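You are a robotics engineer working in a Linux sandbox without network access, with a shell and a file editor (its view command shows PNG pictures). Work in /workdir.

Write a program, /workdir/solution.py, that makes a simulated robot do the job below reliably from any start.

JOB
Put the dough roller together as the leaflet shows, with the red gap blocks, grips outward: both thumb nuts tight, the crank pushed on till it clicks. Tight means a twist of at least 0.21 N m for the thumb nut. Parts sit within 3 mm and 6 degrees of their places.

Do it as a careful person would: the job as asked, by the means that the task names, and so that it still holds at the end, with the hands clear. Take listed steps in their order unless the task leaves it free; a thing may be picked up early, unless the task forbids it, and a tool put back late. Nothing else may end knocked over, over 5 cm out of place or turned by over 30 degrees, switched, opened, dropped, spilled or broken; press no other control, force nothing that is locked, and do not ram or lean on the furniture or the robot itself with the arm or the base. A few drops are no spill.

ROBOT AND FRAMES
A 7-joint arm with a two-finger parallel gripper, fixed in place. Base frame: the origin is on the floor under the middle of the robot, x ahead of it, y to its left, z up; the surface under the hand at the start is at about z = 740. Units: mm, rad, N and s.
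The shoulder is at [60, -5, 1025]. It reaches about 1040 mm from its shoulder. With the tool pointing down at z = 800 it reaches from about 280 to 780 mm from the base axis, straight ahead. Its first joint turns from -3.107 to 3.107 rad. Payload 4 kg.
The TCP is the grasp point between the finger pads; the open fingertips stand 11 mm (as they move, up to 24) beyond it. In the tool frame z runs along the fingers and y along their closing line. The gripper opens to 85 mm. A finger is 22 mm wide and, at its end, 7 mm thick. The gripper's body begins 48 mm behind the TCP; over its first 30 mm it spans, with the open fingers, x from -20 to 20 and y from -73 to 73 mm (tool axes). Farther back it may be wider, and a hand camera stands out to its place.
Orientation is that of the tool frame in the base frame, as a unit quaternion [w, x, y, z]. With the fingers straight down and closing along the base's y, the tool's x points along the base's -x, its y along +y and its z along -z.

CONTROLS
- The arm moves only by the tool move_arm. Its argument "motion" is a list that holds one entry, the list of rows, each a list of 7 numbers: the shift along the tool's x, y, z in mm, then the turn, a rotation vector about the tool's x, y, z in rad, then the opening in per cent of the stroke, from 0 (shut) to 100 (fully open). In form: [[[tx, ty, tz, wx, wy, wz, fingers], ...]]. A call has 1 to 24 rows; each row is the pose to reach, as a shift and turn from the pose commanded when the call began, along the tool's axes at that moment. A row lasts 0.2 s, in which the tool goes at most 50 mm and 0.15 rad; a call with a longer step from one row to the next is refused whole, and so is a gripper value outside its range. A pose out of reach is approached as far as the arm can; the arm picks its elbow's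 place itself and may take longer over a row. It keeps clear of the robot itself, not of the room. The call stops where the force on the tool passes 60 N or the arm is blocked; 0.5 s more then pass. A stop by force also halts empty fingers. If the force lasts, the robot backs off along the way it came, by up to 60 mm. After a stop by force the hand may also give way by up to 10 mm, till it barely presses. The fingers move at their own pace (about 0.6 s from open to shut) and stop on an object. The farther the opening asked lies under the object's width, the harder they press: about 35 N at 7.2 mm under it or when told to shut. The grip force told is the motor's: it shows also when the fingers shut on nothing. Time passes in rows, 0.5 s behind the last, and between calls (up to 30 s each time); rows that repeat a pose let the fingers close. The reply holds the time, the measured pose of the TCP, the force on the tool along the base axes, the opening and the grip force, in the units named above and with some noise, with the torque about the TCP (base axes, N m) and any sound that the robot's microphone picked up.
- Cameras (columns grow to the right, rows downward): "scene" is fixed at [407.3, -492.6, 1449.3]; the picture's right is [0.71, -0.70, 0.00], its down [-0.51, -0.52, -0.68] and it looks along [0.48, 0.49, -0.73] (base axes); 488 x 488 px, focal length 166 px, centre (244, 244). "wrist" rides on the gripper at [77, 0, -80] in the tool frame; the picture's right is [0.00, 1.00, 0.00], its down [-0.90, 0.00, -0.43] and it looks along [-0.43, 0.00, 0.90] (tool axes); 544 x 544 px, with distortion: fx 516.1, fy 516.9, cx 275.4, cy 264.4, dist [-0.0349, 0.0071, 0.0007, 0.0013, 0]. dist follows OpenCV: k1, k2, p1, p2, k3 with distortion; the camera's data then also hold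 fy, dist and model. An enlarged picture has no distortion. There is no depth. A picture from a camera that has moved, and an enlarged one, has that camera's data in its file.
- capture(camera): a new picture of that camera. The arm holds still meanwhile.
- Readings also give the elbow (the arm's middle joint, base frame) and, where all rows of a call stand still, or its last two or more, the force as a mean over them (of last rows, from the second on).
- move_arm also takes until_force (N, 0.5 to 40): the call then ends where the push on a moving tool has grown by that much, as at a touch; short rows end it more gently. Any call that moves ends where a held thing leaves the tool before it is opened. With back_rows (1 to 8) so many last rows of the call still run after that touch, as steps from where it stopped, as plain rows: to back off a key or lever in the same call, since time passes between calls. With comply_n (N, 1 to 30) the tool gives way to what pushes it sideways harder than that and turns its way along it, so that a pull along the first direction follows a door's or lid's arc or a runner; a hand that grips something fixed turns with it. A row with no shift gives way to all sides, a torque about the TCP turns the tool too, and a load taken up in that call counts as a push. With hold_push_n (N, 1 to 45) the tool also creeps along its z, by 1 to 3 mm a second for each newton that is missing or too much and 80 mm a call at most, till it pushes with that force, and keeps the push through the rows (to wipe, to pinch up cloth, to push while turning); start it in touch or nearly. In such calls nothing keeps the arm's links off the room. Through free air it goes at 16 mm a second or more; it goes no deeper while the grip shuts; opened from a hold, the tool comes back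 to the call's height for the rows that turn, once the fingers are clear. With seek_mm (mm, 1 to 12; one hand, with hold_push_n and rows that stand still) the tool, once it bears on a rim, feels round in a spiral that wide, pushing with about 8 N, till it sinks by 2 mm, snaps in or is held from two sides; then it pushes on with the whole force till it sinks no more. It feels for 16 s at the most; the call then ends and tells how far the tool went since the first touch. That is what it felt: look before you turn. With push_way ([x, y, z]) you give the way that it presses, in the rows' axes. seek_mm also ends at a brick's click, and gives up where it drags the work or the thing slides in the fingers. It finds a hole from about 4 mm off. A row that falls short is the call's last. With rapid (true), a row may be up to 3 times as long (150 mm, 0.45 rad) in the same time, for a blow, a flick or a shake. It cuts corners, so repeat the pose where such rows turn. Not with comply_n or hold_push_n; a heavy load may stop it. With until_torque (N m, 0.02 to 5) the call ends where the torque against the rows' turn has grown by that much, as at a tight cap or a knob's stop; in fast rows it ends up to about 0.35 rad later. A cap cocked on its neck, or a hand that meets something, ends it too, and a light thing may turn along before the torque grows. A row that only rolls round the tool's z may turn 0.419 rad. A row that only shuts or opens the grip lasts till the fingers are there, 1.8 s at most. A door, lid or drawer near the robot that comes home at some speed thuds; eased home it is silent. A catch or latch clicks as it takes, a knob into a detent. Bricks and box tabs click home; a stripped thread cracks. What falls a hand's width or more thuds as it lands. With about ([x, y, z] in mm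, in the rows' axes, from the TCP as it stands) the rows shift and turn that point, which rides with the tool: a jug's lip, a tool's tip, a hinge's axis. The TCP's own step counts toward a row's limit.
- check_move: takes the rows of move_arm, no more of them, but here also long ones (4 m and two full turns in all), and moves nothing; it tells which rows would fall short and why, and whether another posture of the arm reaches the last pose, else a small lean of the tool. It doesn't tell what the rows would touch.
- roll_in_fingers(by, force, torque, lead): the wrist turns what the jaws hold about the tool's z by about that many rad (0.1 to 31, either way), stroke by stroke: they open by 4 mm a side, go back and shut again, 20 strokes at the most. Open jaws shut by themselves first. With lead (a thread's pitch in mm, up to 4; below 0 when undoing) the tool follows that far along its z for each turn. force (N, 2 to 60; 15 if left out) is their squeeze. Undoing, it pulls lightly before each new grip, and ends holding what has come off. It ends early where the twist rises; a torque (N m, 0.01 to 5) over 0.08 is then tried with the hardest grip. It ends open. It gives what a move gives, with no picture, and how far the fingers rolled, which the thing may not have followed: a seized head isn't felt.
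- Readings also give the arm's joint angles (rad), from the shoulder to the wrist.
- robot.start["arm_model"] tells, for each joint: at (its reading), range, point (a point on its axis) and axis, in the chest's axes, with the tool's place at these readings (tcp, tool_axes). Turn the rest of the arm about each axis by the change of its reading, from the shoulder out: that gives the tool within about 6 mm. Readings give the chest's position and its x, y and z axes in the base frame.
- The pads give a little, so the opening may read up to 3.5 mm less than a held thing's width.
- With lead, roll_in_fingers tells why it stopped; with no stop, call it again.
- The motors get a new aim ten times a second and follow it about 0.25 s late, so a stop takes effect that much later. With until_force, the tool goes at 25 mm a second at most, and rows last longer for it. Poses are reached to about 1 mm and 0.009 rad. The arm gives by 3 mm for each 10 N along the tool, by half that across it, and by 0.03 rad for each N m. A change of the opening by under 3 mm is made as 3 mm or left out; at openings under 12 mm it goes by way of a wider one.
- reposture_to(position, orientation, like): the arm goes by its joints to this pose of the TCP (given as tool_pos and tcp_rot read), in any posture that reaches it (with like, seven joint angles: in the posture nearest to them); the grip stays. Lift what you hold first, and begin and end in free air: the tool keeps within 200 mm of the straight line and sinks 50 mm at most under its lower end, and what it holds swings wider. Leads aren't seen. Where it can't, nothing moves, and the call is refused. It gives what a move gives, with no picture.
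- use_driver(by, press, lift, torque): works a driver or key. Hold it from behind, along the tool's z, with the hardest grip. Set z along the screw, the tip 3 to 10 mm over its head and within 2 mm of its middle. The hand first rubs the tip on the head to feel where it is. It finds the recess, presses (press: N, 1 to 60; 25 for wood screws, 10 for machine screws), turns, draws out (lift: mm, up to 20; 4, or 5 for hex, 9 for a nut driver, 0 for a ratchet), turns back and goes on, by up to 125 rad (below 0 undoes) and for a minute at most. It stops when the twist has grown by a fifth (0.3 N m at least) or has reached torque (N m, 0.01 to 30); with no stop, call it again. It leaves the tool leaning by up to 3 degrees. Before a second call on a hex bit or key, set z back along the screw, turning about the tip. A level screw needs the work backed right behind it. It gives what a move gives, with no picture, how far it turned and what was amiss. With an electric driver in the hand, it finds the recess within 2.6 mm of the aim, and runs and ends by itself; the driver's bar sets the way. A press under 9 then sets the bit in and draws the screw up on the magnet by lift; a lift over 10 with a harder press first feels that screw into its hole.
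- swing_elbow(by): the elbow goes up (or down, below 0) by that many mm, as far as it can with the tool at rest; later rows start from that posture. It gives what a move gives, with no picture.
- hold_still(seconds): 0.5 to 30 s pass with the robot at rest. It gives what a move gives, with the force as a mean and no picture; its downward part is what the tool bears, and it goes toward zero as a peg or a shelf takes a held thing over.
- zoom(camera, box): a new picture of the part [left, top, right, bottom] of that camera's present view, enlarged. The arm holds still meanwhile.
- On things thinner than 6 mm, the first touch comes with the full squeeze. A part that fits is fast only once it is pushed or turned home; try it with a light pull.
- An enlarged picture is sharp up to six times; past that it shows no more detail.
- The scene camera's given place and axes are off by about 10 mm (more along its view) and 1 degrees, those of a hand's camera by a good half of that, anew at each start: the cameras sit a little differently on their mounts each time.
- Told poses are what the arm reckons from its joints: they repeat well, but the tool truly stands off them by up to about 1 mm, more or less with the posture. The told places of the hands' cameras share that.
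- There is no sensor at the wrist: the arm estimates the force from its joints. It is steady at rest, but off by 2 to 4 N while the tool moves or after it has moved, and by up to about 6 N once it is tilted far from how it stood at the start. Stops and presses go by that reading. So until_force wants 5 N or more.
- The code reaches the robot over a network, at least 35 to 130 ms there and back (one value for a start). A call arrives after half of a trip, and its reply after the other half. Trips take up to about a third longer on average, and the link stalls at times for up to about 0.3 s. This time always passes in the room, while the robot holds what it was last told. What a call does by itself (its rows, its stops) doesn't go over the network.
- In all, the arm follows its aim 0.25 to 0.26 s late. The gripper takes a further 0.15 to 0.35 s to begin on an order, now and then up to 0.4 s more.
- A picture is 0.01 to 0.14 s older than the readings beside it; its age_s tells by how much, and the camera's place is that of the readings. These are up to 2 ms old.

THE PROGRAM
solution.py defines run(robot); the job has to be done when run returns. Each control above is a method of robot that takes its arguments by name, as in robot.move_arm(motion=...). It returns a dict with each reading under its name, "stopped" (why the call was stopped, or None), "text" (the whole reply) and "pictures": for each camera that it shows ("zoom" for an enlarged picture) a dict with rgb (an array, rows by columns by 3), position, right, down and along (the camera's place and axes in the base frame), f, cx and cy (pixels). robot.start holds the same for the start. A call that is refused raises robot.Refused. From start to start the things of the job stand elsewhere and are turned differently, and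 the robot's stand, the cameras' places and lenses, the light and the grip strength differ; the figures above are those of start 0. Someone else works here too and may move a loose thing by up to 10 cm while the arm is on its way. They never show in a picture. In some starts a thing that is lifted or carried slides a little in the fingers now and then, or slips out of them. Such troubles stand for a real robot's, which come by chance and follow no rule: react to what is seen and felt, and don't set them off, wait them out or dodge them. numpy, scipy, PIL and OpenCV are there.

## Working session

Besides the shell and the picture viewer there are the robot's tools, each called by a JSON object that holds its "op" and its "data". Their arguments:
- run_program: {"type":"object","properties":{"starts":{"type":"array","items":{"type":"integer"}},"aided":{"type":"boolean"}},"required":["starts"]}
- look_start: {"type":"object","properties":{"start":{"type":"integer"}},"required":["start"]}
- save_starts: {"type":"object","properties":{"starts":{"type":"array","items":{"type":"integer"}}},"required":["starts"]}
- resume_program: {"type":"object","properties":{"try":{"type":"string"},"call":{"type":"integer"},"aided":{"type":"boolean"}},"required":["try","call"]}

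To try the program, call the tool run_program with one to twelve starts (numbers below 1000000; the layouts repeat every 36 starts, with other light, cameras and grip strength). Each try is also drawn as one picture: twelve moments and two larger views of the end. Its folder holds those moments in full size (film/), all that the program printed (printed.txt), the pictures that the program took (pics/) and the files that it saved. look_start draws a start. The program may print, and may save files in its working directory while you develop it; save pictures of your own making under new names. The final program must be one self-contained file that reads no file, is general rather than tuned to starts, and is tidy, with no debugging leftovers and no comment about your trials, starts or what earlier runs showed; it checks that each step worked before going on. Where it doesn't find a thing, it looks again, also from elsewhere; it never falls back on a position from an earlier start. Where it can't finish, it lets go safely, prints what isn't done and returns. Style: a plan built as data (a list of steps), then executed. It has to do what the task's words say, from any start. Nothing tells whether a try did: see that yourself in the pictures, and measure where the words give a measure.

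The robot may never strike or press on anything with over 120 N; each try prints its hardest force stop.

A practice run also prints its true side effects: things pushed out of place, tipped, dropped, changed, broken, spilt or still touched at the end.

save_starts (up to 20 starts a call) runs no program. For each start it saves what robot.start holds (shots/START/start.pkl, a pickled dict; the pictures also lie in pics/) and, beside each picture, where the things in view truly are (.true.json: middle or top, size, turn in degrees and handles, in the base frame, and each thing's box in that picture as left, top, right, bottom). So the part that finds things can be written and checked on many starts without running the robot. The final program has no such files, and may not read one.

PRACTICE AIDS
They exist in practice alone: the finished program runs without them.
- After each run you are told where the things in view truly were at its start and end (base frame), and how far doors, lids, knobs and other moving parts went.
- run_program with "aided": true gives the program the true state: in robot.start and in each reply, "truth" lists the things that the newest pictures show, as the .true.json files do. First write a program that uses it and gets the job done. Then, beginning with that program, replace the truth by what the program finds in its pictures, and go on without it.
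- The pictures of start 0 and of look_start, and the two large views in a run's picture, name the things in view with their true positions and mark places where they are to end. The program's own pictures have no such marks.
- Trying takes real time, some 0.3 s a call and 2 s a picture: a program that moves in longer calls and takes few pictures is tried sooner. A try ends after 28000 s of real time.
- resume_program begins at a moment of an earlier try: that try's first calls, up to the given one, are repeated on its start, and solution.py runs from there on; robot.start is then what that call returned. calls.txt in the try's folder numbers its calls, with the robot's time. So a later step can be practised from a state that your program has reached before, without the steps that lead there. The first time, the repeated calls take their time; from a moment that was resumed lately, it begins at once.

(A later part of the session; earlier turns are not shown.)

```bash
cd /workdir && ls && ls src dev && wc -l src/*.py && ls runs | tail -20
```

```text
dev
pics
runs
shots
solution.py
src
start0
dev:
base0.py
build.py
collect_main.py
d1.py
d2.py
d3.py
data.py
dims.py
e30.py
e31.py
e32.py
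e33.py
e34.py
e35.py
e36.py
e37.py
e38.py
e39.py
e40.py
e41.py
e42.py
e43.py
e44.py
e45.py
e46.py
e47.py
ed.py
gt0.pkl
gt1.pkl
hand.py
hand_feed.pkl
hooks.py
hv.py
log.sh
m.png
m2.png
mont.py
mount9.npy
mounts.pkl
o0
o1
plan.py
sheet.py
sheet_scene0.png
sheet_scene1.png
sheet_scene2.png
sheet_wrist0.png
sheet_wrist1.png
sheet_wrist2.png
sv0.pkl
sv1.pkl
t1.py
t10.py
t11.py
t12.py
t13.py
t14.py
t15.py
t2.py
t20.py
t21.py
t22.py
t23.py
t24.py
t25.py
t26.py
t27.py
t28.py
t29.py
t3.py
t30.py
t31.py
t32.py
t33.py
t34.py
t35.py
t36.py
t37.py
t38.py
t39.py
t4.py
t40.py
t41.py
t42.py
t43.py
t44.py
t45.py
t46.py
t5.py
t50.py
t51.py
t52.py
t53.py
t6.py
t60.py
t61.py
t62.py
t63.py
t64.py
t65.py
t66.py
t67.py
t68.py
t69.py
t7.py
t70.py
t71.py
t72.py
t73.py
t8.py
t9.py
tab.py
x_wiggle.py

src:
a_geom.py
b_parts.py
c_edges.py
d_search.py
d_things.py
e_arm.py
f_bench.py
g_grasps.py
h_scout.py
i_work.py
j_plan.py
   236 src/a_geom.py
   114 src/b_parts.py
   224 src/c_edges.py
   152 src/d_search.py
   143 src/d_things.py
   186 src/e_arm.py
   135 src/f_bench.py
   291 src/g_grasps.py
   212 src/h_scout.py
   369 src/i_work.py
    38 src/j_plan.py
  2100 total
030_start117
030_start118
030_start119
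030_start131
030_start137
031_start131
031_start152
031_start158
031_start160
031_start166
031_start171
031_start172
031_start174
031_start175
031_start176
031_start177
031_start179
032_start179
033_start158
034_start158
```

```bash
cd /workdir && cat dev/build.py && cat dev/hooks.py && cat src/a_geom.py src/b_parts.py
```

```text
import sys,glob,base64,re
# build.py final | dev [state.pkl] [extra.py]
text=''.join(open(f).read() for f in sorted(glob.glob('/workdir/src/*.py')))
if sys.argv[1]=='final':
    out=[]; lines=text.split('\n'); dedent=False
    for l in lines:
        if l.endswith('# dev'):
            dedent=l.strip().startswith('if not restore'); continue
        out.append(l[4:] if dedent else l); dedent=False
    text='\n'.join(out)
else:
    st=[a for a in sys.argv[2:] if a.endswith('.pkl')]
    text+=''.join(open(a).read() for a in sys.argv[2:] if a.endswith('.py'))
    text+=f"\n_STATE={base64.b64encode(open(st[0],'rb').read()) if st else None!r}\n"+open('/workdir/dev/hooks.py').read()
open('/workdir/solution.py','w').write(text); compile(text,'solution.py','exec'); print(len(text.split('\n')),'lines')


# ---- dev hooks
import pickle as _pickle, time as _time, traceback as _tb
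_LOG=[]; _IMS=[]; _VIEWS=[]; _N=[0,0.0]
np.set_printoptions(precision=2,suppress=True,linewidth=250)
def _f(a):
    if isinstance(a,np.ndarray) and a.shape==(4,4): return f'<{a[0,3]:.1f} {a[1,3]:.1f} {a[2,3]:.1f} yaw{heading(a[:3,0]):.0f} tilt{angle(a[:3,2],Z):.0f}>'
    if isinstance(a,np.ndarray) and a.shape==(6,): return '['+' '.join(f'{v:.1f}' for v in a[:3])+' | '+' '.join(f'{v:.1f}' for v in np.degrees(a[3:]))+']'
    if isinstance(a,np.ndarray): return '['+' '.join(f'{v:.1f}' for v in a.ravel())+']'
    if isinstance(a,float): return f'{a:.2f}'
    return str(a)
def note(*a):
    _LOG.append(f'{_N[0]:4d} {_N[1]:5.0f}s c{_time.process_time():.0f} '+' '.join(_f(x) for x in a))
def show(views,things,others=()):
    for v in views:
        im=np.ascontiguousarray(v.rgb).copy()
        for k,(shape,T) in enumerate(things):
            m=Match(v,shape,T,[o for o in others if o[0] is not shape or np.abs(o[1]-T).max()>8],1)
            for p in m.pixels: cv2.circle(im,tuple(np.round(p*8).astype(int)),7,(255,0,255) if k==0 else (255,255,0),-1,cv2.LINE_AA,3)
        cv2.imwrite(f'ov{v.call:04d}.jpg',im[:,:,::-1])
def keep(w,left):
    note('STEP',left[0].title, w.bench.ends if len(left)==len(PLAN) else '')
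    _pickle.dump(dict(left=len(left),top=np.packbits(w.bench.top),mount=w.camera.mount,table=w.camera.table,cam=(w.camera.on_tool,w.camera.f,w.camera.centre,w.camera.size),things=[(t.name,t.pose,t.seat) for t in w.bench.things]),open(f'state{_N[0]:04d}.pkl','wb'))
def restore(w,left):
    if not _STATE: return False
    import base64; s=_pickle.loads(base64.b64decode(_STATE))
    del left[:len(left)-s['left']]
    w.bench.set_top(np.unpackbits(s['top'])[:GRID[...,0].size].reshape(GRID.shape[:2])>0)
    w.camera.mount[:]=s['mount']; w.camera.table[:]=s['table']; w.camera.on_tool,w.camera.f,w.camera.centre,w.camera.size=s['cam']
    for n,T,seat in [(n.replace("bosses","cradles"),T,q) for n,T,q in s["things"]]:
        t=Thing(KINDS[n],T); t.seat=seat; t.fast=seat is not None and n in('crank','thumb nut'); w.bench.things.append(t)
    w.arm.asked=min(w.arm.opening,STROKE)
    return True
_look=Scout.look
def _look2(self,*a,**k):
    v=_look(self,*a,**k); v.call=_N[0]
    return v
Scout.look=_look2
_vinit=View.__init__
def _vinit2(self,picture,camera,tool,opening):
    _vinit(self,picture,camera,tool,opening)
    _VIEWS.append(dict(call=_N[0],pic={**picture,'rgb':cv2.imencode('.png',np.ascontiguousarray(picture['rgb']))[1]},tool=tool,opening=opening))
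View.__init__=_vinit2
class _Spy:
    def __init__(s,r):
        s._r=r; s.start=r.start; s.Refused=r.Refused; s.calls=[]; s.truth=None
        if _STATE:
            s.start=dict(r.start); s.start.setdefault('pictures',{})
            if 'tool_pos' not in s.start: s.start=r.hold_still(seconds=0.5)
            s.start={**s.start,'pictures':{'wrist':dict(right=X,down=Y,along=Z,position=X,f=1,cx=1,cy=1,rgb=[0]),'scene':dict(position=[0,0,3000])}}
    def __getattr__(s,n):
        f=getattr(s._r,n)
        def g(**k):
            try: r=f(**k)
            except s.Refused as e:
                note('REFUSED',n,e); raise
            _N[0]+=1; _N[1]=r.get('time_s',_N[1]); s.truth=r.get('truth')
            s.calls.append(f"{_N[0]} {n} { {a:b for a,b in k.items() if a!='motion'} } {r['text'] if n!='zoom' else ''}".replace('\n',' | '))
            if 'heard' in r['text']: note('SOUND',[l for l in r['text'].split('\n') if 'heard' in l])
            return r
        return g
_run=run
def run(robot):
    spy=_Spy(robot)
    try: _run(spy)
    except Exception:
        note('CRASH',_tb.format_exc()); print(_tb.format_exc()[-600:])
    finally:
        open('log.txt','w').write('\n'.join(_LOG)+'\n'); open('replies.txt','w').write('\n'.join(spy.calls)+'\n'); _pickle.dump(_VIEWS,open('views.pkl','wb'))
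_HAND=[]
_ml=Carrier.measure_load
def _ml2(self,view):
    before=self.load[1].copy(); truth=getattr(self.robot,'truth',None)
    _ml(self,view)
    th=self.load[0]; e=dict(call=view.call,name=th.name,before=before,after=self.load[1].copy(),others=[(t.name,t.pose.copy()) for t in self.bench.things if t is not th],truth=truth)
    if truth:
        c=min(truth['things'] if isinstance(truth,dict) else truth,key=lambda t:np.linalg.norm(np.array(t.get('centre',[0,0,0]))-th.middle))
        note('   truth',c['name'],'err',(np.array(c['centre'])-th.middle)@view.tool[:3,:3],'nominal',(np.array(c['centre'])-apply(view.tool@before,th.shape.middle))@view.tool[:3,:3],'tilt',c.get('tilt'),angle(th.pose[:3,2],Z))
        s=self.robot.start['pictures']['scene']; l=apply(inv(told_pose(s)),th.middle); p=s['f']*l[:2]/l[2]+[s['cx'],s['cy']]
        z=self.robot.zoom(camera='scene',box=[*(p-40),*(p+40)])['pictures']['zoom']; e['scene']={**z,'rgb':cv2.imencode('.png',np.ascontiguousarray(z['rgb']))[1]}
    _HAND.append(e); _pickle.dump(_HAND,open('hand.pkl','wb'))
Carrier.measure_load=_ml2
import itertools
from collections import namedtuple
from functools import cached_property, lru_cache

import cv2
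import numpy as np
from scipy.spatial.transform import Rotation

X, Y, Z = np.eye(3)


# ---------------------------------------------------------------- poses (4 x 4, mm)

def unit(v):
    v = np.asarray(v, float)
    return v / np.maximum(np.linalg.norm(v, axis=-1, keepdims=True), 1e-12)


def pose(rot=np.eye(3), at=(0, 0, 0)):
    T = np.eye(4)
    T[:3, :3], T[:3, 3] = rot, at
    return T


def shift(*v):
    return pose(at=np.ravel(v))


def turn(axis, degrees):
    return pose(Rotation.from_rotvec(unit(axis) * np.radians(degrees)).as_matrix())


def spun(axis, step):
    return [turn(axis, a) for a in range(0, 360, step)]


def inv(T):
    return pose(T[:3, :3].T, -T[:3, :3].T @ T[:3, 3])


def apply(T, points):
    return np.asarray(points, float) @ T[:3, :3].T + T[:3, 3]


def rotvec(rot):
    return Rotation.from_matrix(rot[:3, :3]).as_rotvec()


def nudged(T, step):
    """T shifted by step[:3] and turned about its own origin by step[3:], in the outer axes."""
    return pose(Rotation.from_rotvec(step[3:]).as_matrix() @ T[:3, :3], T[:3, 3] + step[:3])


def offset(A, B):
    """The step that nudges A onto B."""
    return np.r_[B[:3, 3] - A[:3, 3], rotvec(B[:3, :3] @ A[:3, :3].T)]


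def gap(A, B):
    """Distance (mm) and angle (degrees) between two poses."""
    step = offset(A, B)
    return np.linalg.norm(step[:3]), np.degrees(np.linalg.norm(step[3:]))


def angle(a, b):
    return np.degrees(np.arccos(np.clip((unit(a) * unit(b)).sum(-1), -1, 1)))


def swing(a, b):
    """The least turn that takes direction a to direction b."""
    axis = np.cross(a, b)
    if np.linalg.norm(axis) < 1e-9:
        axis = np.cross(a, X if abs(a[0]) < 0.9 else Y)
    return turn(axis, angle(a, b))


def heading(v):
    return np.degrees(np.arctan2(v[..., 1], v[..., 0]))


# ---------------------------------------------------------------- shapes from convex solids

# edges: rows of start, end and the normals of the two faces; rods: rows of start, end, radius
Solid = namedtuple("Solid", "planes corners edges rods")
AXES = {"x": np.array([Y, Z, X]), "y": np.array([Z, X, Y]), "z": np.eye(3)}


def prism(outline, axis, lo, hi):
    """A convex outline (anticlockwise, in the two axes that follow `axis`) drawn from lo to hi."""
    u, v, w = AXES[axis]
    ring = np.array([a * u + b * v for a, b in outline])
    ahead = np.roll(ring, -1, 0)
    normals = unit(np.cross(ahead - ring, w))
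    edges = []
    for i, (a, b, n) in enumerate(zip(ring, ahead, normals)):
        edges += [(a + lo * w, b + lo * w, n, -w), (a + hi * w, b + hi * w, n, w),
                  (a + lo * w, a + hi * w, n, normals[i - 1])]
    planes = np.vstack([np.c_[normals, (normals * ring).sum(1)], [*w, hi], [*-w, -lo]])
    return Solid(planes, np.vstack([ring + lo * w, ring + hi * w]), edges, [])


def hull(points):
    points = np.array(points, np.float32)
    return cv2.convexHull(points)[:, 0].astype(float)


def box(x0, x1, y0, y1, z0, z1):
    (x0, x1), (y0, y1) = sorted((x0, x1)), sorted((y0, y1))
    return prism([(x0, y0), (x1, y0), (x1, y1), (x0, y1)], "z", z0, z1)


def circle(axis, centre, radius, level, n1, n2, count=48):
    """Edges round `axis`; n1 and n2 are the faces' normals as (radial, axial)."""
    u, v, w = AXES[axis]
    middle = centre[0] * u + centre[1] * v + level * w
    count = int(np.clip(radius * 3, 16, count))
    half = np.pi / count
    edges = []
    for a in np.arange(count) * 2 * half:
        out = np.cos(a) * u + np.sin(a) * v
        side = np.cross(w, out) * radius * half
        at = middle + radius * out
        edges.append((at - side, at + side, n1[0] * out + n1[1] * w, n2[0] * out + n2[1] * w))
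    return edges


def rod(axis, centre, radius, lo, hi, bevel=(0, 0), bore=0):
    """A cylinder with bevelled ends; a bore shows as a circle on both of them."""
    u, v, w = AXES[axis]
    middle = centre[0] * u + centre[1] * v
    a = np.arange(12) * np.pi / 6
    out = np.outer(np.cos(a), u) + np.outer(np.sin(a), v)
    planes = [np.c_[out, out @ middle + radius * np.cos(np.pi / 12)], [*w, hi], [*-w, -lo]]
    edges, corners = [], []
    for level, sign, cut in ((lo, -1, bevel[0]), (hi, 1, bevel[1])):
        corners += [middle + out * radius + (level - sign * cut) * w, middle + out * (radius - cut) + level * w]
        slope = unit([1, sign]) if cut else (1, 0)
        edges += circle(axis, centre, radius - cut, level, slope, (0, sign))
        if cut:
            edges += circle(axis, centre, radius, level - sign * cut, (1, 0), slope)
            normals = unit(out + sign * w)
            planes.append(np.c_[normals, (normals * corners[-1]).sum(1) - 0.04 * radius])
        if bore:
            edges += circle(axis, centre, bore, level, (0, sign), (0, sign))
    limb = (middle + (lo + bevel[0]) * w, middle + (hi - bevel[1]) * w, radius)
    return Solid(np.vstack(planes), np.vstack(corners), edges, [limb])


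class Shape:
    """A union of convex solids, with points along its edges every `spacing` mm."""

    def __init__(self, spacing, *solids):
        self.solids = solids
        self.planes = np.vstack([s.planes for s in solids])
        self.first_plane = np.cumsum([0] + [len(s.planes) for s in solids[:-1]])
        self.corners = np.vstack([s.corners for s in solids])
        self.low, self.high = self.corners.min(0), self.corners.max(0)
        self.middle = (self.low + self.high) / 2
        self.radius = np.linalg.norm(self.corners - self.middle, axis=1).max()

        def along(a, b):
            count = max(1, int(np.linalg.norm(b - a) / spacing + 0.377))
            return [(a + (b - a) * (k + 0.5) / count, unit(b - a)) for k in range(count)]

        marks = np.array([(p, t, n1, n2) for s in solids for a, b, n1, n2 in s.edges for p, t in along(a, b)])
        point, _, n1, n2 = marks.transpose(1, 0, 2)
        keep = self.distance(point) > -0.1
        for top, side in ((n1, n2), (n2, n1)):
            beyond = point + 0.5 * unit(side - top * (side * top).sum(1, keepdims=True))
            flush = (self.distance(beyond - 0.2 * top) < 0) & (self.distance(beyond + 0.2 * top) > 0)
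            keep &= ~flush | ((top * side).sum(1) > 0.99)
        self.marks = marks[keep]
        self.limbs = np.array([(*p, *t, r) for s in solids for a, b, r in s.rods for p, t in along(a, b)]).reshape(-1, 7)
        centre, axis, radius = self.limbs[:, :3], self.limbs[:, 3:6], self.limbs[:, 6:]
        u, v = np.roll(axis, 1, 1) * radius, np.roll(axis, 2, 1) * radius
        flanks = [centre + np.cos(a) * u + np.sin(a) * v for a in np.arange(8) * np.pi / 4]
        self.skin = np.vstack([self.corners, self.marks[:, 0], *flanks])

    def distance(self, points):
        """A lower bound of each point's distance from the shape; below 0 inside."""
        heights = points @ self.planes[:, :3].T - self.planes[:, 3]
        return np.maximum.reduceat(heights, self.first_plane, axis=1).min(1)

    def hides(self, eye, points, grow):
        """Which points the shape, grown by `grow` mm, hides from the eye."""
        room = self.planes[:, 3] + grow - self.planes[:, :3] @ eye
        rate = (points - eye) @ self.planes[:, :3].T
        rate[np.abs(rate) < 1e-9] = 1e-9
        reach = room / rate
        enter = np.maximum.reduceat(np.where(rate < 0, reach, 0), self.first_plane, axis=1)
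        leave = np.minimum.reduceat(np.where(rate > 0, reach, 1), self.first_plane, axis=1)
        return (np.maximum(enter, 0) < np.minimum(leave, 1)).any(1)

    @cached_property
    def core(self):
        """A few points spread through the shape's inside."""
        points = np.random.default_rng(0).uniform(self.low, self.high, (900, 3))
        return points[self.distance(points) < 0][:32]

    def outline(self, eye, coarse=False):
        """Edge points that show from the eye, their tangents, and which of them bound the shape."""
        point, tangent, n1, n2 = self.marks.transpose(1, 0, 2)
        sight = unit(eye - point)
        f1, f2 = (n1 * sight).sum(1), (n2 * sight).sum(1)
        bounds = np.minimum(f1, f2) <= 0
        show = np.maximum(f1, f2) > 0.03
        points, tangents, bounding = [point[show]], [tangent[show]], [bounds[show]]
        centre, axis, radius = self.limbs[:, :3], self.limbs[:, 3:6], self.limbs[:, 6:]
        out = eye - centre
        out -= axis * (out * axis).sum(1, keepdims=True)
        ratio = radius / np.maximum(np.linalg.norm(out, axis=1, keepdims=True), 1.01 * radius)
        for sign in (-1, 1):
            points.append(centre + radius * (ratio * unit(out) + sign * np.sqrt(1 - ratio ** 2) * np.cross(axis, unit(out))))
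            tangents.append(axis)
            bounding.append(np.ones(len(axis), bool))
        every = sum(map(len, points)) // 110 + 1 if coarse else 1
        points, tangents, bounding = (np.concatenate(a)[::every] for a in (points, tangents, bounding))
        free = ~self.hides(eye, points, -0.15)
        return points[free], tangents[free], bounding[free]


def clearance(a, Ta, b, Tb, far=15):
    """About how far two shapes are apart, up to `far` mm; below 0 where they overlap."""
    if np.linalg.norm(apply(Ta, a.middle) - apply(Tb, b.middle)) > a.radius + b.radius + far:
        return far
    least = far
    for shape, other, T in ((a, b, inv(Ta) @ Tb), (b, a, inv(Tb) @ Ta)):
        points = apply(T, other.skin)
        points = points[((points > shape.low - least) & (points < shape.high + least)).all(1)]
        if len(points):
            least = min(least, shape.distance(points).min())
    return least


def lowest(shape, T):
    return apply(T, shape.corners)[:, 2].min()


# ---------------------------------------------------------------- the parts and the hand
# The frame's axes: x along the rollers toward the crank, y from the sockets to the back, z up.

SLOT_Y, CHEEK_X, CHEEK_TOP, STUD_TOP, STUD_Y = 17.6, 75.0, 122.0, 146.0, 20.0
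SOCKET_X, SOCKET_Y, SOCKET_TOP = 40.0, -35.5, 32.2
STEEL_Z, BLOCK_Z, WOOD_Z = 60.0, 66.1, 100.0
TABLE, BOARD = 740.0, 750.0
SIDES = (1, -1)


def frame_shape():
    solids = [box(-94.8, 94.8, -67.4, 67.4, 0.5, 11.7)]
    for side in SIDES:
        lo, hi = sorted((side * (CHEEK_X - 5.6), side * (CHEEK_X + 5.6)))
        outlines = [[(-40, 11.7), (40, 11.7), (31.6, 54), (-31.6, 54)]]
        post = [(6.7, 54), (31.6, 54), (31.6, 118.7), (29, CHEEK_TOP), (9.3, CHEEK_TOP), (6.7, 117.5)]
        outlines += [post, [(-y, z) for y, z in post[::-1]]]
        solids += [prism([(SLOT_Y + y, z) for y, z in outline], "x", lo, hi) for outline in outlines]
        solids.append(rod("z", (side * CHEEK_X, SLOT_Y - side * STUD_Y), 4, CHEEK_TOP, STUD_TOP, (0, 1)))
        solids.append(rod("z", (side * SOCKET_X, SOCKET_Y), 8.9, 11.7, SOCKET_TOP, bore=5.9))
    return Shape(3, *solids)


def roller_shape(*more):
    return Shape(3, rod("x", (0, 0), 18, -62, 62, (1, 1)), rod("x", (0, 0), 9, -68.2, 68.2, (2.8, 2.8)),
                 rod("x", (0, 0), 6, -83, 83, (1, 1)), *more)


def block_shape(height):
    return Shape(1.5, box(-13.2, 0, -6, 6, 0, height), box(0, 3.4, -9.9, 9.9, 0.3, height),
                 box(3.4, 16, -7, 7, height - 16.9, height), box(-16, -13.2, -8.8, 8.8, 3.3, height - 5.8))


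def bridge_shape():
    solids = [rod("x", (0, 7), 6.9, -63, 63)]
    for side in SIDES:
        solids += [box(side * 63.1, side * 87, -32, 32, 0, 7.8), box(side * 69, side * 81, -6, 6, -15.5, 0),
                   rod("z", (side * CHEEK_X, -side * STUD_Y), 5, 7.7, 7.8, bore=5)]
    return Shape(3, *solids)


def feed_shape():
    solids = [box(-57.8, 57.8, -26.9, 26.9, 58.2, 63)]
    for side in SIDES:
        solids += [box(side * 53.2, side * 57.8, -26.9, 26.9, 63, 77.9), rod("z", (side * SOCKET_X, 0), 4, 0, 58.2, (1.5, 0))]
    return Shape(3, *solids)


def leaflet_shape():
    """A sheet that leans back from its foot at y = 0, with the space of its stand behind it."""
    wedge = prism([(0, 0), (193, 0), (153, 263), (150, 265), (0, 5)], "x", -210, 210)
    up, out = np.array([0, 0.5, 0.866]), np.array([0, -0.866, 0.5])
    lines = [((-210, s), (210, s)) for s in (0, 95, 182.5, 269.5, 300)]
    lines += [((x, 0), (x, 300)) for x in (-210, 210)] + [((x, 95), (x, 269.5)) for x in (-101, 0, 101)]
    edges = [(x0 * X + s0 * up + 5 * Z, x1 * X + s1 * up + 5 * Z, out, -out) for (x0, s0), (x1, s1) in lines]
    return Shape(6, wedge._replace(edges=edges))


FRAME = frame_shape()
STEEL = roller_shape(rod("x", (0, 0), 5, 83, 103, (0, 1.5)))
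WOOD = roller_shape()
SPLINE = Shape(1.5, STEEL.solids[-1])
RED, BLUE = block_shape(27.9), block_shape(25.5)
BRIDGE = bridge_shape()
NUT = Shape(1.5, rod("z", (0, 0), 14.75, 5, 15, bore=4), rod("z", (0, 0), 8, 0, 5, bore=4))
FEED = feed_shape()
CRANK = Shape(2, rod("x", (0, 0), 11, -22, 0, bore=7), box(-6.4, 0, 0, 42.8, -5.9, 5.9), rod("x", (37, 0), 10.7, 0, 45, (3.3, 2.2)))
LEAFLET = leaflet_shape()
BOARD_SHAPE = Shape(5, box(-115, 115, -140, 140, 0, 10))
CRADLES = Shape(3, *(rod("z", (side * 40, 84), 13, 10, 30) for side in SIDES),
                *(box(x - 5.5, x + 5.5, y - 3, y + 3, 10, 22) for x in (-45, 25) for y in (-113, -75, -38, 0)))
STEEL_CRADLE = (-10, -94, 28)

STROKE = 85.0
DOWN = turn(Y, 180)


def fingertip(opening):
    """How far the fingertips stand beyond the TCP: they swing on links."""
    return np.sqrt(57.15 ** 2 - (opening / 2 - 5.1) ** 2) - 32.9


def pads(opening):
    half, tip = opening / 2, fingertip(opening)
    outline = [(tip - 37.4, -11), (tip - 3, -11), (tip, -8), (tip, 8), (tip - 3, 11), (tip - 37.4, 11)]
    return [prism(outline, "y", *sorted((side * half, side * (half + 6.6)))) for side in SIDES]


def pad_shape(opening):
    return Shape(1.5, *pads(opening))


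@lru_cache(None)
def fingers_shape(opening, links_width):
    half, tip = opening / 2, fingertip(opening)
    knuckle = np.array([55.3, -63.8]) + np.array([6.8, -23.8]) * opening / STROKE
    links = [(half + 1, tip - 38), (half + 14, tip - 38), (half + 32, tip - 46), knuckle + (7, 4), knuckle + (7, -7),
             (30, -95), (5, -80)]
    solids = pads(opening) + [box(-20, 20, -25, 25, -80, -48)]
    for side in SIDES:
        solids.append(box(-7.5, 7.5, side * (half + 6.6), side * (half + 13.4), tip - 38, tip - 4))
        solids.append(prism(hull([(side * y, z) for y, z in links]), "x", -links_width / 2, links_width / 2))
    return Shape(4, *solids)


def fingers(opening, links_width=39):
    """The gripper, with all its links as wide as the inner ones; only the narrow outer ones show in pictures."""
    return fingers_shape(round(float(np.clip(opening, 0, STROKE)) * 2) / 2, links_width)


WRIST = Shape(12, rod("z", (0, 0), 41, -140, -72), rod("z", (0, 0), 48, -360, -140), box(-62, -30, -22, 22, -122, -60),
              box(30, 103, -19, 19, -125, -66), box(30, 92, -47, 47, -170, -135))
```

```bash
cd /workdir && cat src/c_edges.py src/d_search.py
```

```text
# ---------------------------------------------------------------- fitting shapes to pictures

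def told_pose(picture):
    u, _, vt = np.linalg.svd(np.c_[picture["right"], picture["down"], picture["along"]])
    return pose(u @ vt, picture["position"])


class Camera:
    """What is learnt of the hand camera: its error on the mount, and the table's tones in its pictures."""

    def __init__(self, picture, tool):
        self.mount, self.table = np.eye(4), np.zeros(3, np.float32)
        self.on_tool = inv(tool) @ told_pose(picture)
        self.f, self.centre, self.size = picture["f"], np.array([picture["cx"], picture["cy"]]), len(picture["rgb"])

    def window(self, tool, point, radius):
        """The square of the picture that holds a ball round the point."""
        local = apply(inv(tool @ self.on_tool @ self.mount), point)
        half = min(self.f * radius / max(local[2], 1), self.size / 2)
        middle = np.clip(self.f * local[:2] / max(local[2], 1) + self.centre, half, self.size - half)
        return np.clip([*(middle - half), *(middle + half)], 0, self.size).tolist()


class View:
    """An undistorted picture of the hand camera."""

    def __init__(self, picture, camera, tool, opening):
        self.rgb = np.asarray(picture["rgb"])
        self.size = self.rgb.shape[0]
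        self.f, self.centre = picture["f"], np.array([picture["cx"], picture["cy"]]) - 0.5
        self.told = told_pose(picture)
        self.mount, self.table, self.tool, self.opening = camera.mount, camera.table, tool, opening
        self.hand, self.tints = [(fingers(opening, 16), tool)], {}
        log = np.log(cv2.GaussianBlur(self.rgb.astype(np.float32), (0, 0), 0.8) + 12)
        r, g, b = log.transpose(2, 0, 1)
        self.tones = np.dstack([(r + g + b) / 3, 1.5 * (r - g), 1.2 * (g - b)])

    @property
    def camera(self):
        return self.told @ self.mount

    @property
    def eye(self):
        return self.camera[:3, 3]

    def pixels(self, points):
        local = apply(inv(self.camera), points)
        return self.f * local[..., :2] / np.maximum(local[..., 2:], 1) + self.centre

    def ray(self, pixels):
        flat = (np.asarray(pixels, float) - self.centre) / self.f
        return unit(np.concatenate([flat, np.ones_like(flat[..., :1])], -1) @ self.camera[:3, :3].T)

    def on_level(self, pixels, z):
        ray = self.ray(pixels)
        return self.eye + ray * ((z - self.eye[2]) / np.minimum(ray[..., 2:], -0.05))

    def scale(self, point):
        """Pixels per mm at a point."""
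        return self.f / max(apply(inv(self.camera), point)[2], 20)

    def inside(self, pixels, margin=3):
        return ((pixels > margin) & (pixels < self.size - 1 - margin)).all(-1)

    def hidden(self, points, others=()):
        out = np.zeros(len(points), bool)
        for things, grow in ((self.hand, 1.5), (others, 0.3)):
            for shape, T in things:
                back = inv(T)
                out |= shape.hides(apply(back, self.eye), apply(back, points), grow)
        return out

    def shows(self, shape, T, others):
        """Whether a fair part of the shape would be seen at this pose."""
        points = apply(T, shape.core)
        return (self.inside(self.pixels(points)) & ~self.hidden(points, others)).mean() > 0.25

    def silhouette(self, shape, T):
        mask = np.zeros((self.size, self.size), np.uint8)
        for solid in shape.solids:
            corners = np.clip(self.pixels(apply(T, solid.corners)), -5000, 5000)
            cv2.fillConvexPoly(mask, cv2.convexHull(np.round(corners * 4).astype(np.int32)), 1, shift=2)
        return mask > 0

    def covered(self, others=()):
        """The pixels that the hand and these things take up (of a board, its rim), and the picture's rim."""
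        mask = np.ones((self.size, self.size), np.uint8)
        mask[1:-1, 1:-1] = 0
        for shape, T in [*self.hand, *others]:
            area = self.silhouette(shape, T).astype(np.uint8)
            mask |= area - cv2.erode(area, np.ones((7, 7), np.uint8)) if shape is BOARD_SHAPE else area
        return cv2.dilate(mask, np.ones((7, 7), np.uint8)) > 0

    def hues(self):
        """Brightness, red over green and green over blue, each against the table's."""
        return (self.tones - self.table).transpose(2, 0, 1)

    def tinted(self, tint):
        if tint not in self.tints:
            self.tints[tint] = tint(self)
        return self.tints[tint]

    @cached_property
    def edges(self):
        return edge_map(self)


class Match:
    """A shape's edge points in one view, each paired with the likeliest picture edge within `reach` mm."""

    def __init__(self, view, shape, T, others, reach, own=False):
        points, tangents, bounding = shape.outline(apply(inv(T), view.eye))
        world, tangents = apply(T, points), tangents @ T[:3, :3].T
        pixels = view.pixels(world)
        along = view.pixels(world + 0.1 * tangents) - pixels
        self.scale = view.scale(apply(T, shape.middle))
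        use = view.inside(pixels) & (np.linalg.norm(along, axis=1) > 0.025 * self.scale)
        use &= own | ~view.hidden(world, others)
        self.view, self.points, self.bounding = view, points[use], bounding[use]
        self.pixels, along = pixels[use], unit(along[use])
        self.normal = np.c_[-along[:, 1], along[:, 0]]
        self.found = self.strength = self.miss = np.zeros(0)
        if use.any():
            self.pair(along, max(reach * self.scale, 2.5))

    def pair(self, along, reach):
        steps = np.arange(-int(reach) - 2, int(reach) + 3)
        line = self.pixels[:, None] + steps[:, None] * self.normal[:, None]
        profile = sum(cv2.remap(self.view.tones, (line + k * along[:, None]).astype(np.float32), None,
                                cv2.INTER_LINEAR, borderMode=cv2.BORDER_REPLICATE) for k in (-2, -1, 0, 1, 2)) / 5
        slope = np.linalg.norm(profile[:, 2:] - profile[:, :-2], axis=2) / 2
        before, here, after = slope[:, :-2], slope[:, 1:-1], slope[:, 2:]
        steps = steps[2:-2]
        peak = (here >= before) & (here > after)
        merit = peak * here / (here + 0.04) * np.exp(-0.5 * (steps / (0.6 * reach)) ** 2)
        rows, best = np.arange(len(merit)), merit.argmax(1)
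        a, b, c = before[rows, best], here[rows, best], after[rows, best]
        self.miss = steps[best] + np.clip(0.5 * (a - c) / np.minimum(a - 2 * b + c, -1e-6), -0.5, 0.5)
        self.strength = peak[rows, best] * b ** 2 / (b ** 2 + 0.025 ** 2)
        self.found = (self.pixels * self.normal).sum(1) + self.miss

    def linearised(self, T):
        """Residuals in mm, and their slopes by a nudge of the shape and of the camera's mount."""
        view, camera = self.view, self.view.camera
        world = apply(T, self.points)
        local = apply(inv(camera), world)
        depth = np.maximum(local[:, 2:], 1)
        flat = local[:, :2] / depth
        residual = ((view.f * flat + view.centre) * self.normal).sum(1) - self.found
        by_local = np.c_[self.normal, -(self.normal * flat).sum(1)] * view.f / depth / self.scale
        by_world = by_local @ camera[:3, :3].T
        return (residual / self.scale, np.c_[by_world, np.cross(world - T[:3, 3], by_world)],
                -np.c_[by_local, np.cross(local, by_local)])

    def weights(self, residual, width):
        width = max(width, 0.7 / self.scale)
        return self.strength * np.where(self.bounding, 1, 0.5) / (1 + (residual / width) ** 2) ** 2


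def agreement(views, shape, T, others=(), fewest=0.15, tolerance=0.45):
    """The share of the shape's visible edges that the pictures bear out; less, if under `fewest` of all are visible."""
    hit = total = 0
    for view in views:
        m = Match(view, shape, T, others, tolerance + 0.75)
        weight = np.where(m.bounding, 1, 0.35)
        hit += (weight * m.strength * np.exp(-0.5 * (m.miss / max(tolerance * m.scale, 0.9)) ** 2)).sum()
        total += weight.sum()
    return hit / max(total + 5, fewest * len(shape.marks))


def fit(views, shape, T, others=(), reaches=(5, 3, 2, 1.2, 0.8), prior=None):
    """The pose near T at which the shape's edges meet those of the pictures.

    `prior` is a pose and a 6 x 6 stiffness that holds the fit to it."""
    for reach in reaches:
        matches = [m for m in (Match(v, shape, T, others, reach) for v in views) if len(m.points)]
        for width in (0.8 * reach, 0.5 * reach, 0.3 * reach):
            H = np.diag([0.05] * 3 + [0.05 * shape.radius ** 2] * 3)
            g = np.zeros(6)
            for m in matches:
                residual, J, _ = m.linearised(T)
                w = m.weights(residual, width)
                H, g = H + (J.T * w) @ J, g + J.T @ (w * residual)
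            if prior is not None:
                H, g = H + prior[1], g + prior[1] @ offset(prior[0], T)
            T = nudged(T, -np.linalg.solve(H, g))
    return T


def near(T, mm, degrees, axes=np.eye(4)):
    """A prior that holds a pose about that closely, along and about each of the axes."""
    spread = np.r_[np.broadcast_to(mm, 3), np.radians(np.broadcast_to(degrees, 3))]
    both = np.kron(np.eye(2), axes[:3, :3])
    return T, both @ np.diag(4 / spread ** 2) @ both.T


def level_prior(T, mm, degrees):
    """A prior that holds only a pose's height and lean."""
    return near(T, (1e3, 1e3, mm), (degrees, degrees, 1e3))


def calibrate(mount, pad_views, views=(), shape=None, T=np.eye(4), reaches=(9, 8, 6, 5, 4, 3, 2, 1.2, 0.8, 0.6)):
    """Corrects `mount` in place, by the pads in some views and by a level thing in others; gives that thing's pose."""
    held, stiffness = level_prior(T, 1.5, 0.15)
    loose = np.diag([0.03] * 3 + [0.1 / 0.002 ** 2] * 3)
    for reach in reaches:
        matches = [(Match(v, shape, T, (), reach), None) for v in views]
        matches += [(Match(v, pad_shape(v.opening), v.tool, (), min(reach, 2), own=True), v.tool) for v in pad_views]
        for width in (0.8 * reach, 0.5 * reach, 0.3 * reach):
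            H, g = np.diag([0.05] * 3 + [500] * 3 + [0] * 6), np.zeros(12)
            H[:6, :6] += stiffness
            H[6:, 6:] += loose
            g[:6], g[6:] = stiffness @ offset(held, T), loose @ offset(np.eye(4), mount)
            for m, fixed in matches:
                if len(m.points):
                    residual, by_pose, by_mount = m.linearised(T if fixed is None else fixed)
                    J, w = np.c_[by_pose * (fixed is None), by_mount], m.weights(residual, width)
                    H, g = H + (J.T * w) @ J, g + J.T @ (w * residual)
            step = -np.linalg.solve(H, g)
            T = nudged(T, step[:6])
            mount[:] = mount @ nudged(np.eye(4), step[6:])
    return T


# ---------------------------------------------------------------- searching pictures for a shape

BINS = 8


def edge_map(view):
    """Thin edges of a picture, and the direction of their normals in bins."""
    dx, dy = (cv2.Sobel(view.tones, cv2.CV_32F, *order, scale=0.125) for order in ((1, 0), (0, 1)))
    xx, yy, xy = (cv2.GaussianBlur((a * b).sum(2), (0, 0), 0.7) for a, b in ((dx, dx), (dy, dy), (dx, dy)))
    way = 0.5 * np.arctan2(2 * xy, xx - yy)
    slope = np.sqrt((xx + yy + np.hypot(xx - yy, 2 * xy)) / 2)
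    gx, gy = (100 * 16 * slope * f(way) for f in (np.cos, np.sin))
    edges = cv2.Canny(gx.astype(np.int16), gy.astype(np.int16), 16 * 2.2, 16 * 4.0, L2gradient=True) > 0
    return edges, way * BINS / np.pi


class Evidence:
    """What one view says for a shape's edge (by direction) or its inside at each pixel."""

    def __init__(self, view, tint, free, tolerance):
        self.view = view
        edges, way = view.edges
        maps = []
        for k in range(BINS):
            alike = edges & free & (np.abs((way - k + BINS / 2) % BINS - BINS / 2) < 1)
            near = np.exp(-0.5 * (cv2.distanceTransform((~alike).astype(np.uint8), cv2.DIST_L2, 3) / tolerance) ** 2)
            maps.append(near - 0.7 * cv2.blur(near, (int(12 * tolerance),) * 2))
        maps.append(view.tinted(tint) if tint else np.zeros_like(maps[0]))
        self.maps = (np.array(maps) * free).astype(np.float32).ravel()
        self.free = free.ravel()

    def tally(self, shape, T, shifts):
        """Sums of evidence and counts of seen points, for edges and inside, with the shape shifted from T."""
        view = self.view
        points, tangents, bounding = shape.outline(apply(inv(T), view.eye), coarse=True)
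        back = inv(view.camera)
        world = apply(T, points)
        along = view.pixels(world + tangents @ T[:3, :3].T) - view.pixels(world)
        layer = np.r_[np.round(np.arctan2(along[:, 0], -along[:, 1]) * BINS / np.pi).astype(int) % BINS,
                      np.full(len(shape.core), BINS)]
        local = apply(back @ T, np.vstack([points, shape.core])).astype(np.float32)
        moves = (shifts @ back[:3, :3].T).astype(np.float32)
        zoom = np.float32(view.f) / np.maximum(local[:, 2] + moves[:, 2:], np.float32(20))
        column, row = (np.clip((local[:, k] + moves[:, k:k + 1]) * zoom + np.float32(view.centre[k] + 0.5), 0, view.size - 1)
                       .astype(np.int32) for k in (0, 1))
        index = row * view.size + column
        weights = np.zeros((len(local), 2), np.float32)
        weights[:len(points), 0] = np.where(bounding, 1, 0.4) / max(np.where(bounding, 1, 0.4).sum(), 1)
        weights[len(points):, 1] = 1 / len(shape.core)
        return np.array([self.maps[index + layer * view.size ** 2] @ weights, self.free[index] @ weights])


def resting(shape, up, level, yaw, place):
    """The shape with its direction `up` upward, its lowest point on that level and its middle over the place."""
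    T = turn(Z, yaw) @ swing(np.asarray(up, float), Z)
    middle = apply(T, shape.middle)
    return shift(place[0] - middle[0], place[1] - middle[1], level - lowest(shape, T)) @ T


def overlaps(shape, T, others):
    """Whether a good part of the shape would lie inside another thing, or it would be one that is known already."""
    return any((other.distance(apply(inv(U) @ T, shape.core)) < 0).mean() > 0.3
               or other is shape and np.linalg.norm(apply(T, shape.middle) - apply(U, shape.middle)) < 0.8 * shape.radius
               for other, U in others)


def search(views, kind, rests, place, span, others, masks, keep):
    """The likeliest poses of a kind of thing within `span` mm of a place, outside the outlines of `masks`."""
    shape = kind.shape
    step = float(np.clip(shape.radius / 20, 1.8, 7))
    ticks = np.arange(-int(span / step), int(span / step) + 1) * step
    shifts = np.array([(x, y, 0) for x in ticks for y in ticks])
    turns = np.linspace(0, kind.period, int(np.radians(kind.period) * shape.radius / (2.4 * step)) + 1, endpoint=False)
    views = [v for v in views if v.inside(v.pixels(place), -0.7 * (span + shape.radius) * v.scale(place))]
    evidence = [Evidence(v, kind.tint, ~v.covered(masks), max(0.8 * step * v.scale(place), 1.5)) for v in views]
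    found = []
    for (up, level), yaw in itertools.product(rests, turns if evidence else ()):
        T = resting(shape, up, level, yaw, place)
        sums, seen = sum(e.tally(shape, T, shifts) for e in evidence)
        score = (sums / (seen + 0.35)) @ (1, 0.5)
        found.append((score.max(), shift(shifts[score.argmax()]) @ T))
    best = []
    for _, T in sorted(found, key=lambda entry: -entry[0]):
        new = all(np.abs(apply(T, shape.corners) - apply(U, shape.corners)).max() > 4 * step for U in best)
        if new and not overlaps(shape, T, others):
            best.append(T)
            if len(best) == keep:
                break
    return best


def search_in_hand(view, kind, held):
    """Likely poses of a held thing that may have slid between the pads: some with no turn, and one for each turn."""
    ticks = np.arange(-16, 16.1, 1.2)
    shifts = np.array([(x, 0, z) for x in ticks for z in ticks]) @ view.tool[:3, :3].T
    pinched = view.tool @ shift(0, 0, fingertip(view.opening) - 8)
    evidence = Evidence(view, kind.tint, ~view.covered(), view.scale(pinched[:3, 3]))
    for degrees in range(-28, 29, 4):
        T = pinched @ turn(Y, degrees) @ inv(pinched) @ view.tool @ held
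        sums, seen = evidence.tally(kind.shape, T, shifts)
        score = (sums / (seen + 0.2)) @ (1, 0.5)
        for _ in range(1 if degrees else 4):
            best = shifts[score.argmax()]
            score[np.linalg.norm(shifts - best, axis=1) < 4] = -np.inf
            yield shift(best) @ T


def find_pads(views):
    """Shifts the camera on its mount till the pads lie where these views show them."""
    ticks = np.arange(-20, 21.0)
    shifts = np.array(list(itertools.product(ticks, ticks, ticks[::2])))
    score = 0
    for view in views:
        evidence, shape = Evidence(view, None, np.ones((view.size, view.size), bool), 4), pad_shape(view.opening)
        parts = np.array_split(shifts @ view.camera[:3, :3].T, 8)
        score += np.concatenate([evidence.tally(shape, view.tool, part)[0, :, 0] for part in parts])
    mount = views[0].mount
    mount[:] = mount @ shift(-shifts[score.argmax()])
    calibrate(mount, views, reaches=(2, 1.2, 0.8, 0.6))


def merit(views, kind, T, others):
    """How well the pictures bear out the thing at this pose: by its edges, less its share of the wrong colour."""
    edges = agreement(views, kind.shape, T, others)
    if kind.tint is None:
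        return edges
    points, right, seen = apply(T, kind.shape.core), 0, 0
    for view in views:
        pixels = view.pixels(points)
        column, row = pixels[view.inside(pixels) & ~view.hidden(points, others)].round().astype(int).T
        right, seen = right + view.tinted(kind.tint)[row, column].sum(), seen + len(row)
    return edges * min(0.3 + right / (seen + 0.1), 1)


def colour_overlap(view, kind, T, zone):
    """How well the thing's outline and its colour coincide within a zone of the picture."""
    tint, inside = view.tinted(kind.tint) * zone, view.silhouette(kind.shape, T) & zone
    return (tint * inside).sum() / max(np.maximum(tint, inside).sum(), 1)


def locate(views, kind, rests, place, span, others=(), masks=None, keep=5):
    """The best fitting pose of a kind of thing near a place, and its merit."""
    finds = []
    for T in search(views, kind, rests, place, span, others, others if masks is None else masks, keep):
        showing = [v for v in views if v.inside(v.pixels(apply(T, kind.shape.corners))).any()]
        wide = np.clip(kind.shape.radius / 8, 3, 12)
        T = fit(showing, kind.shape, T, others, (wide, 0.6 * wide, 2, 1.2, 0.8), level_prior(T, 6, 8))
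        pictured = np.any([v.inside(v.pixels(apply(T, kind.shape.skin))) for v in views], axis=0).mean()
        finds.append((merit(showing, kind, T, others) * min(pictured / (0.3 if kind.shape is LEAFLET else 0.8), 1), T))
    return best_of(finds)
```

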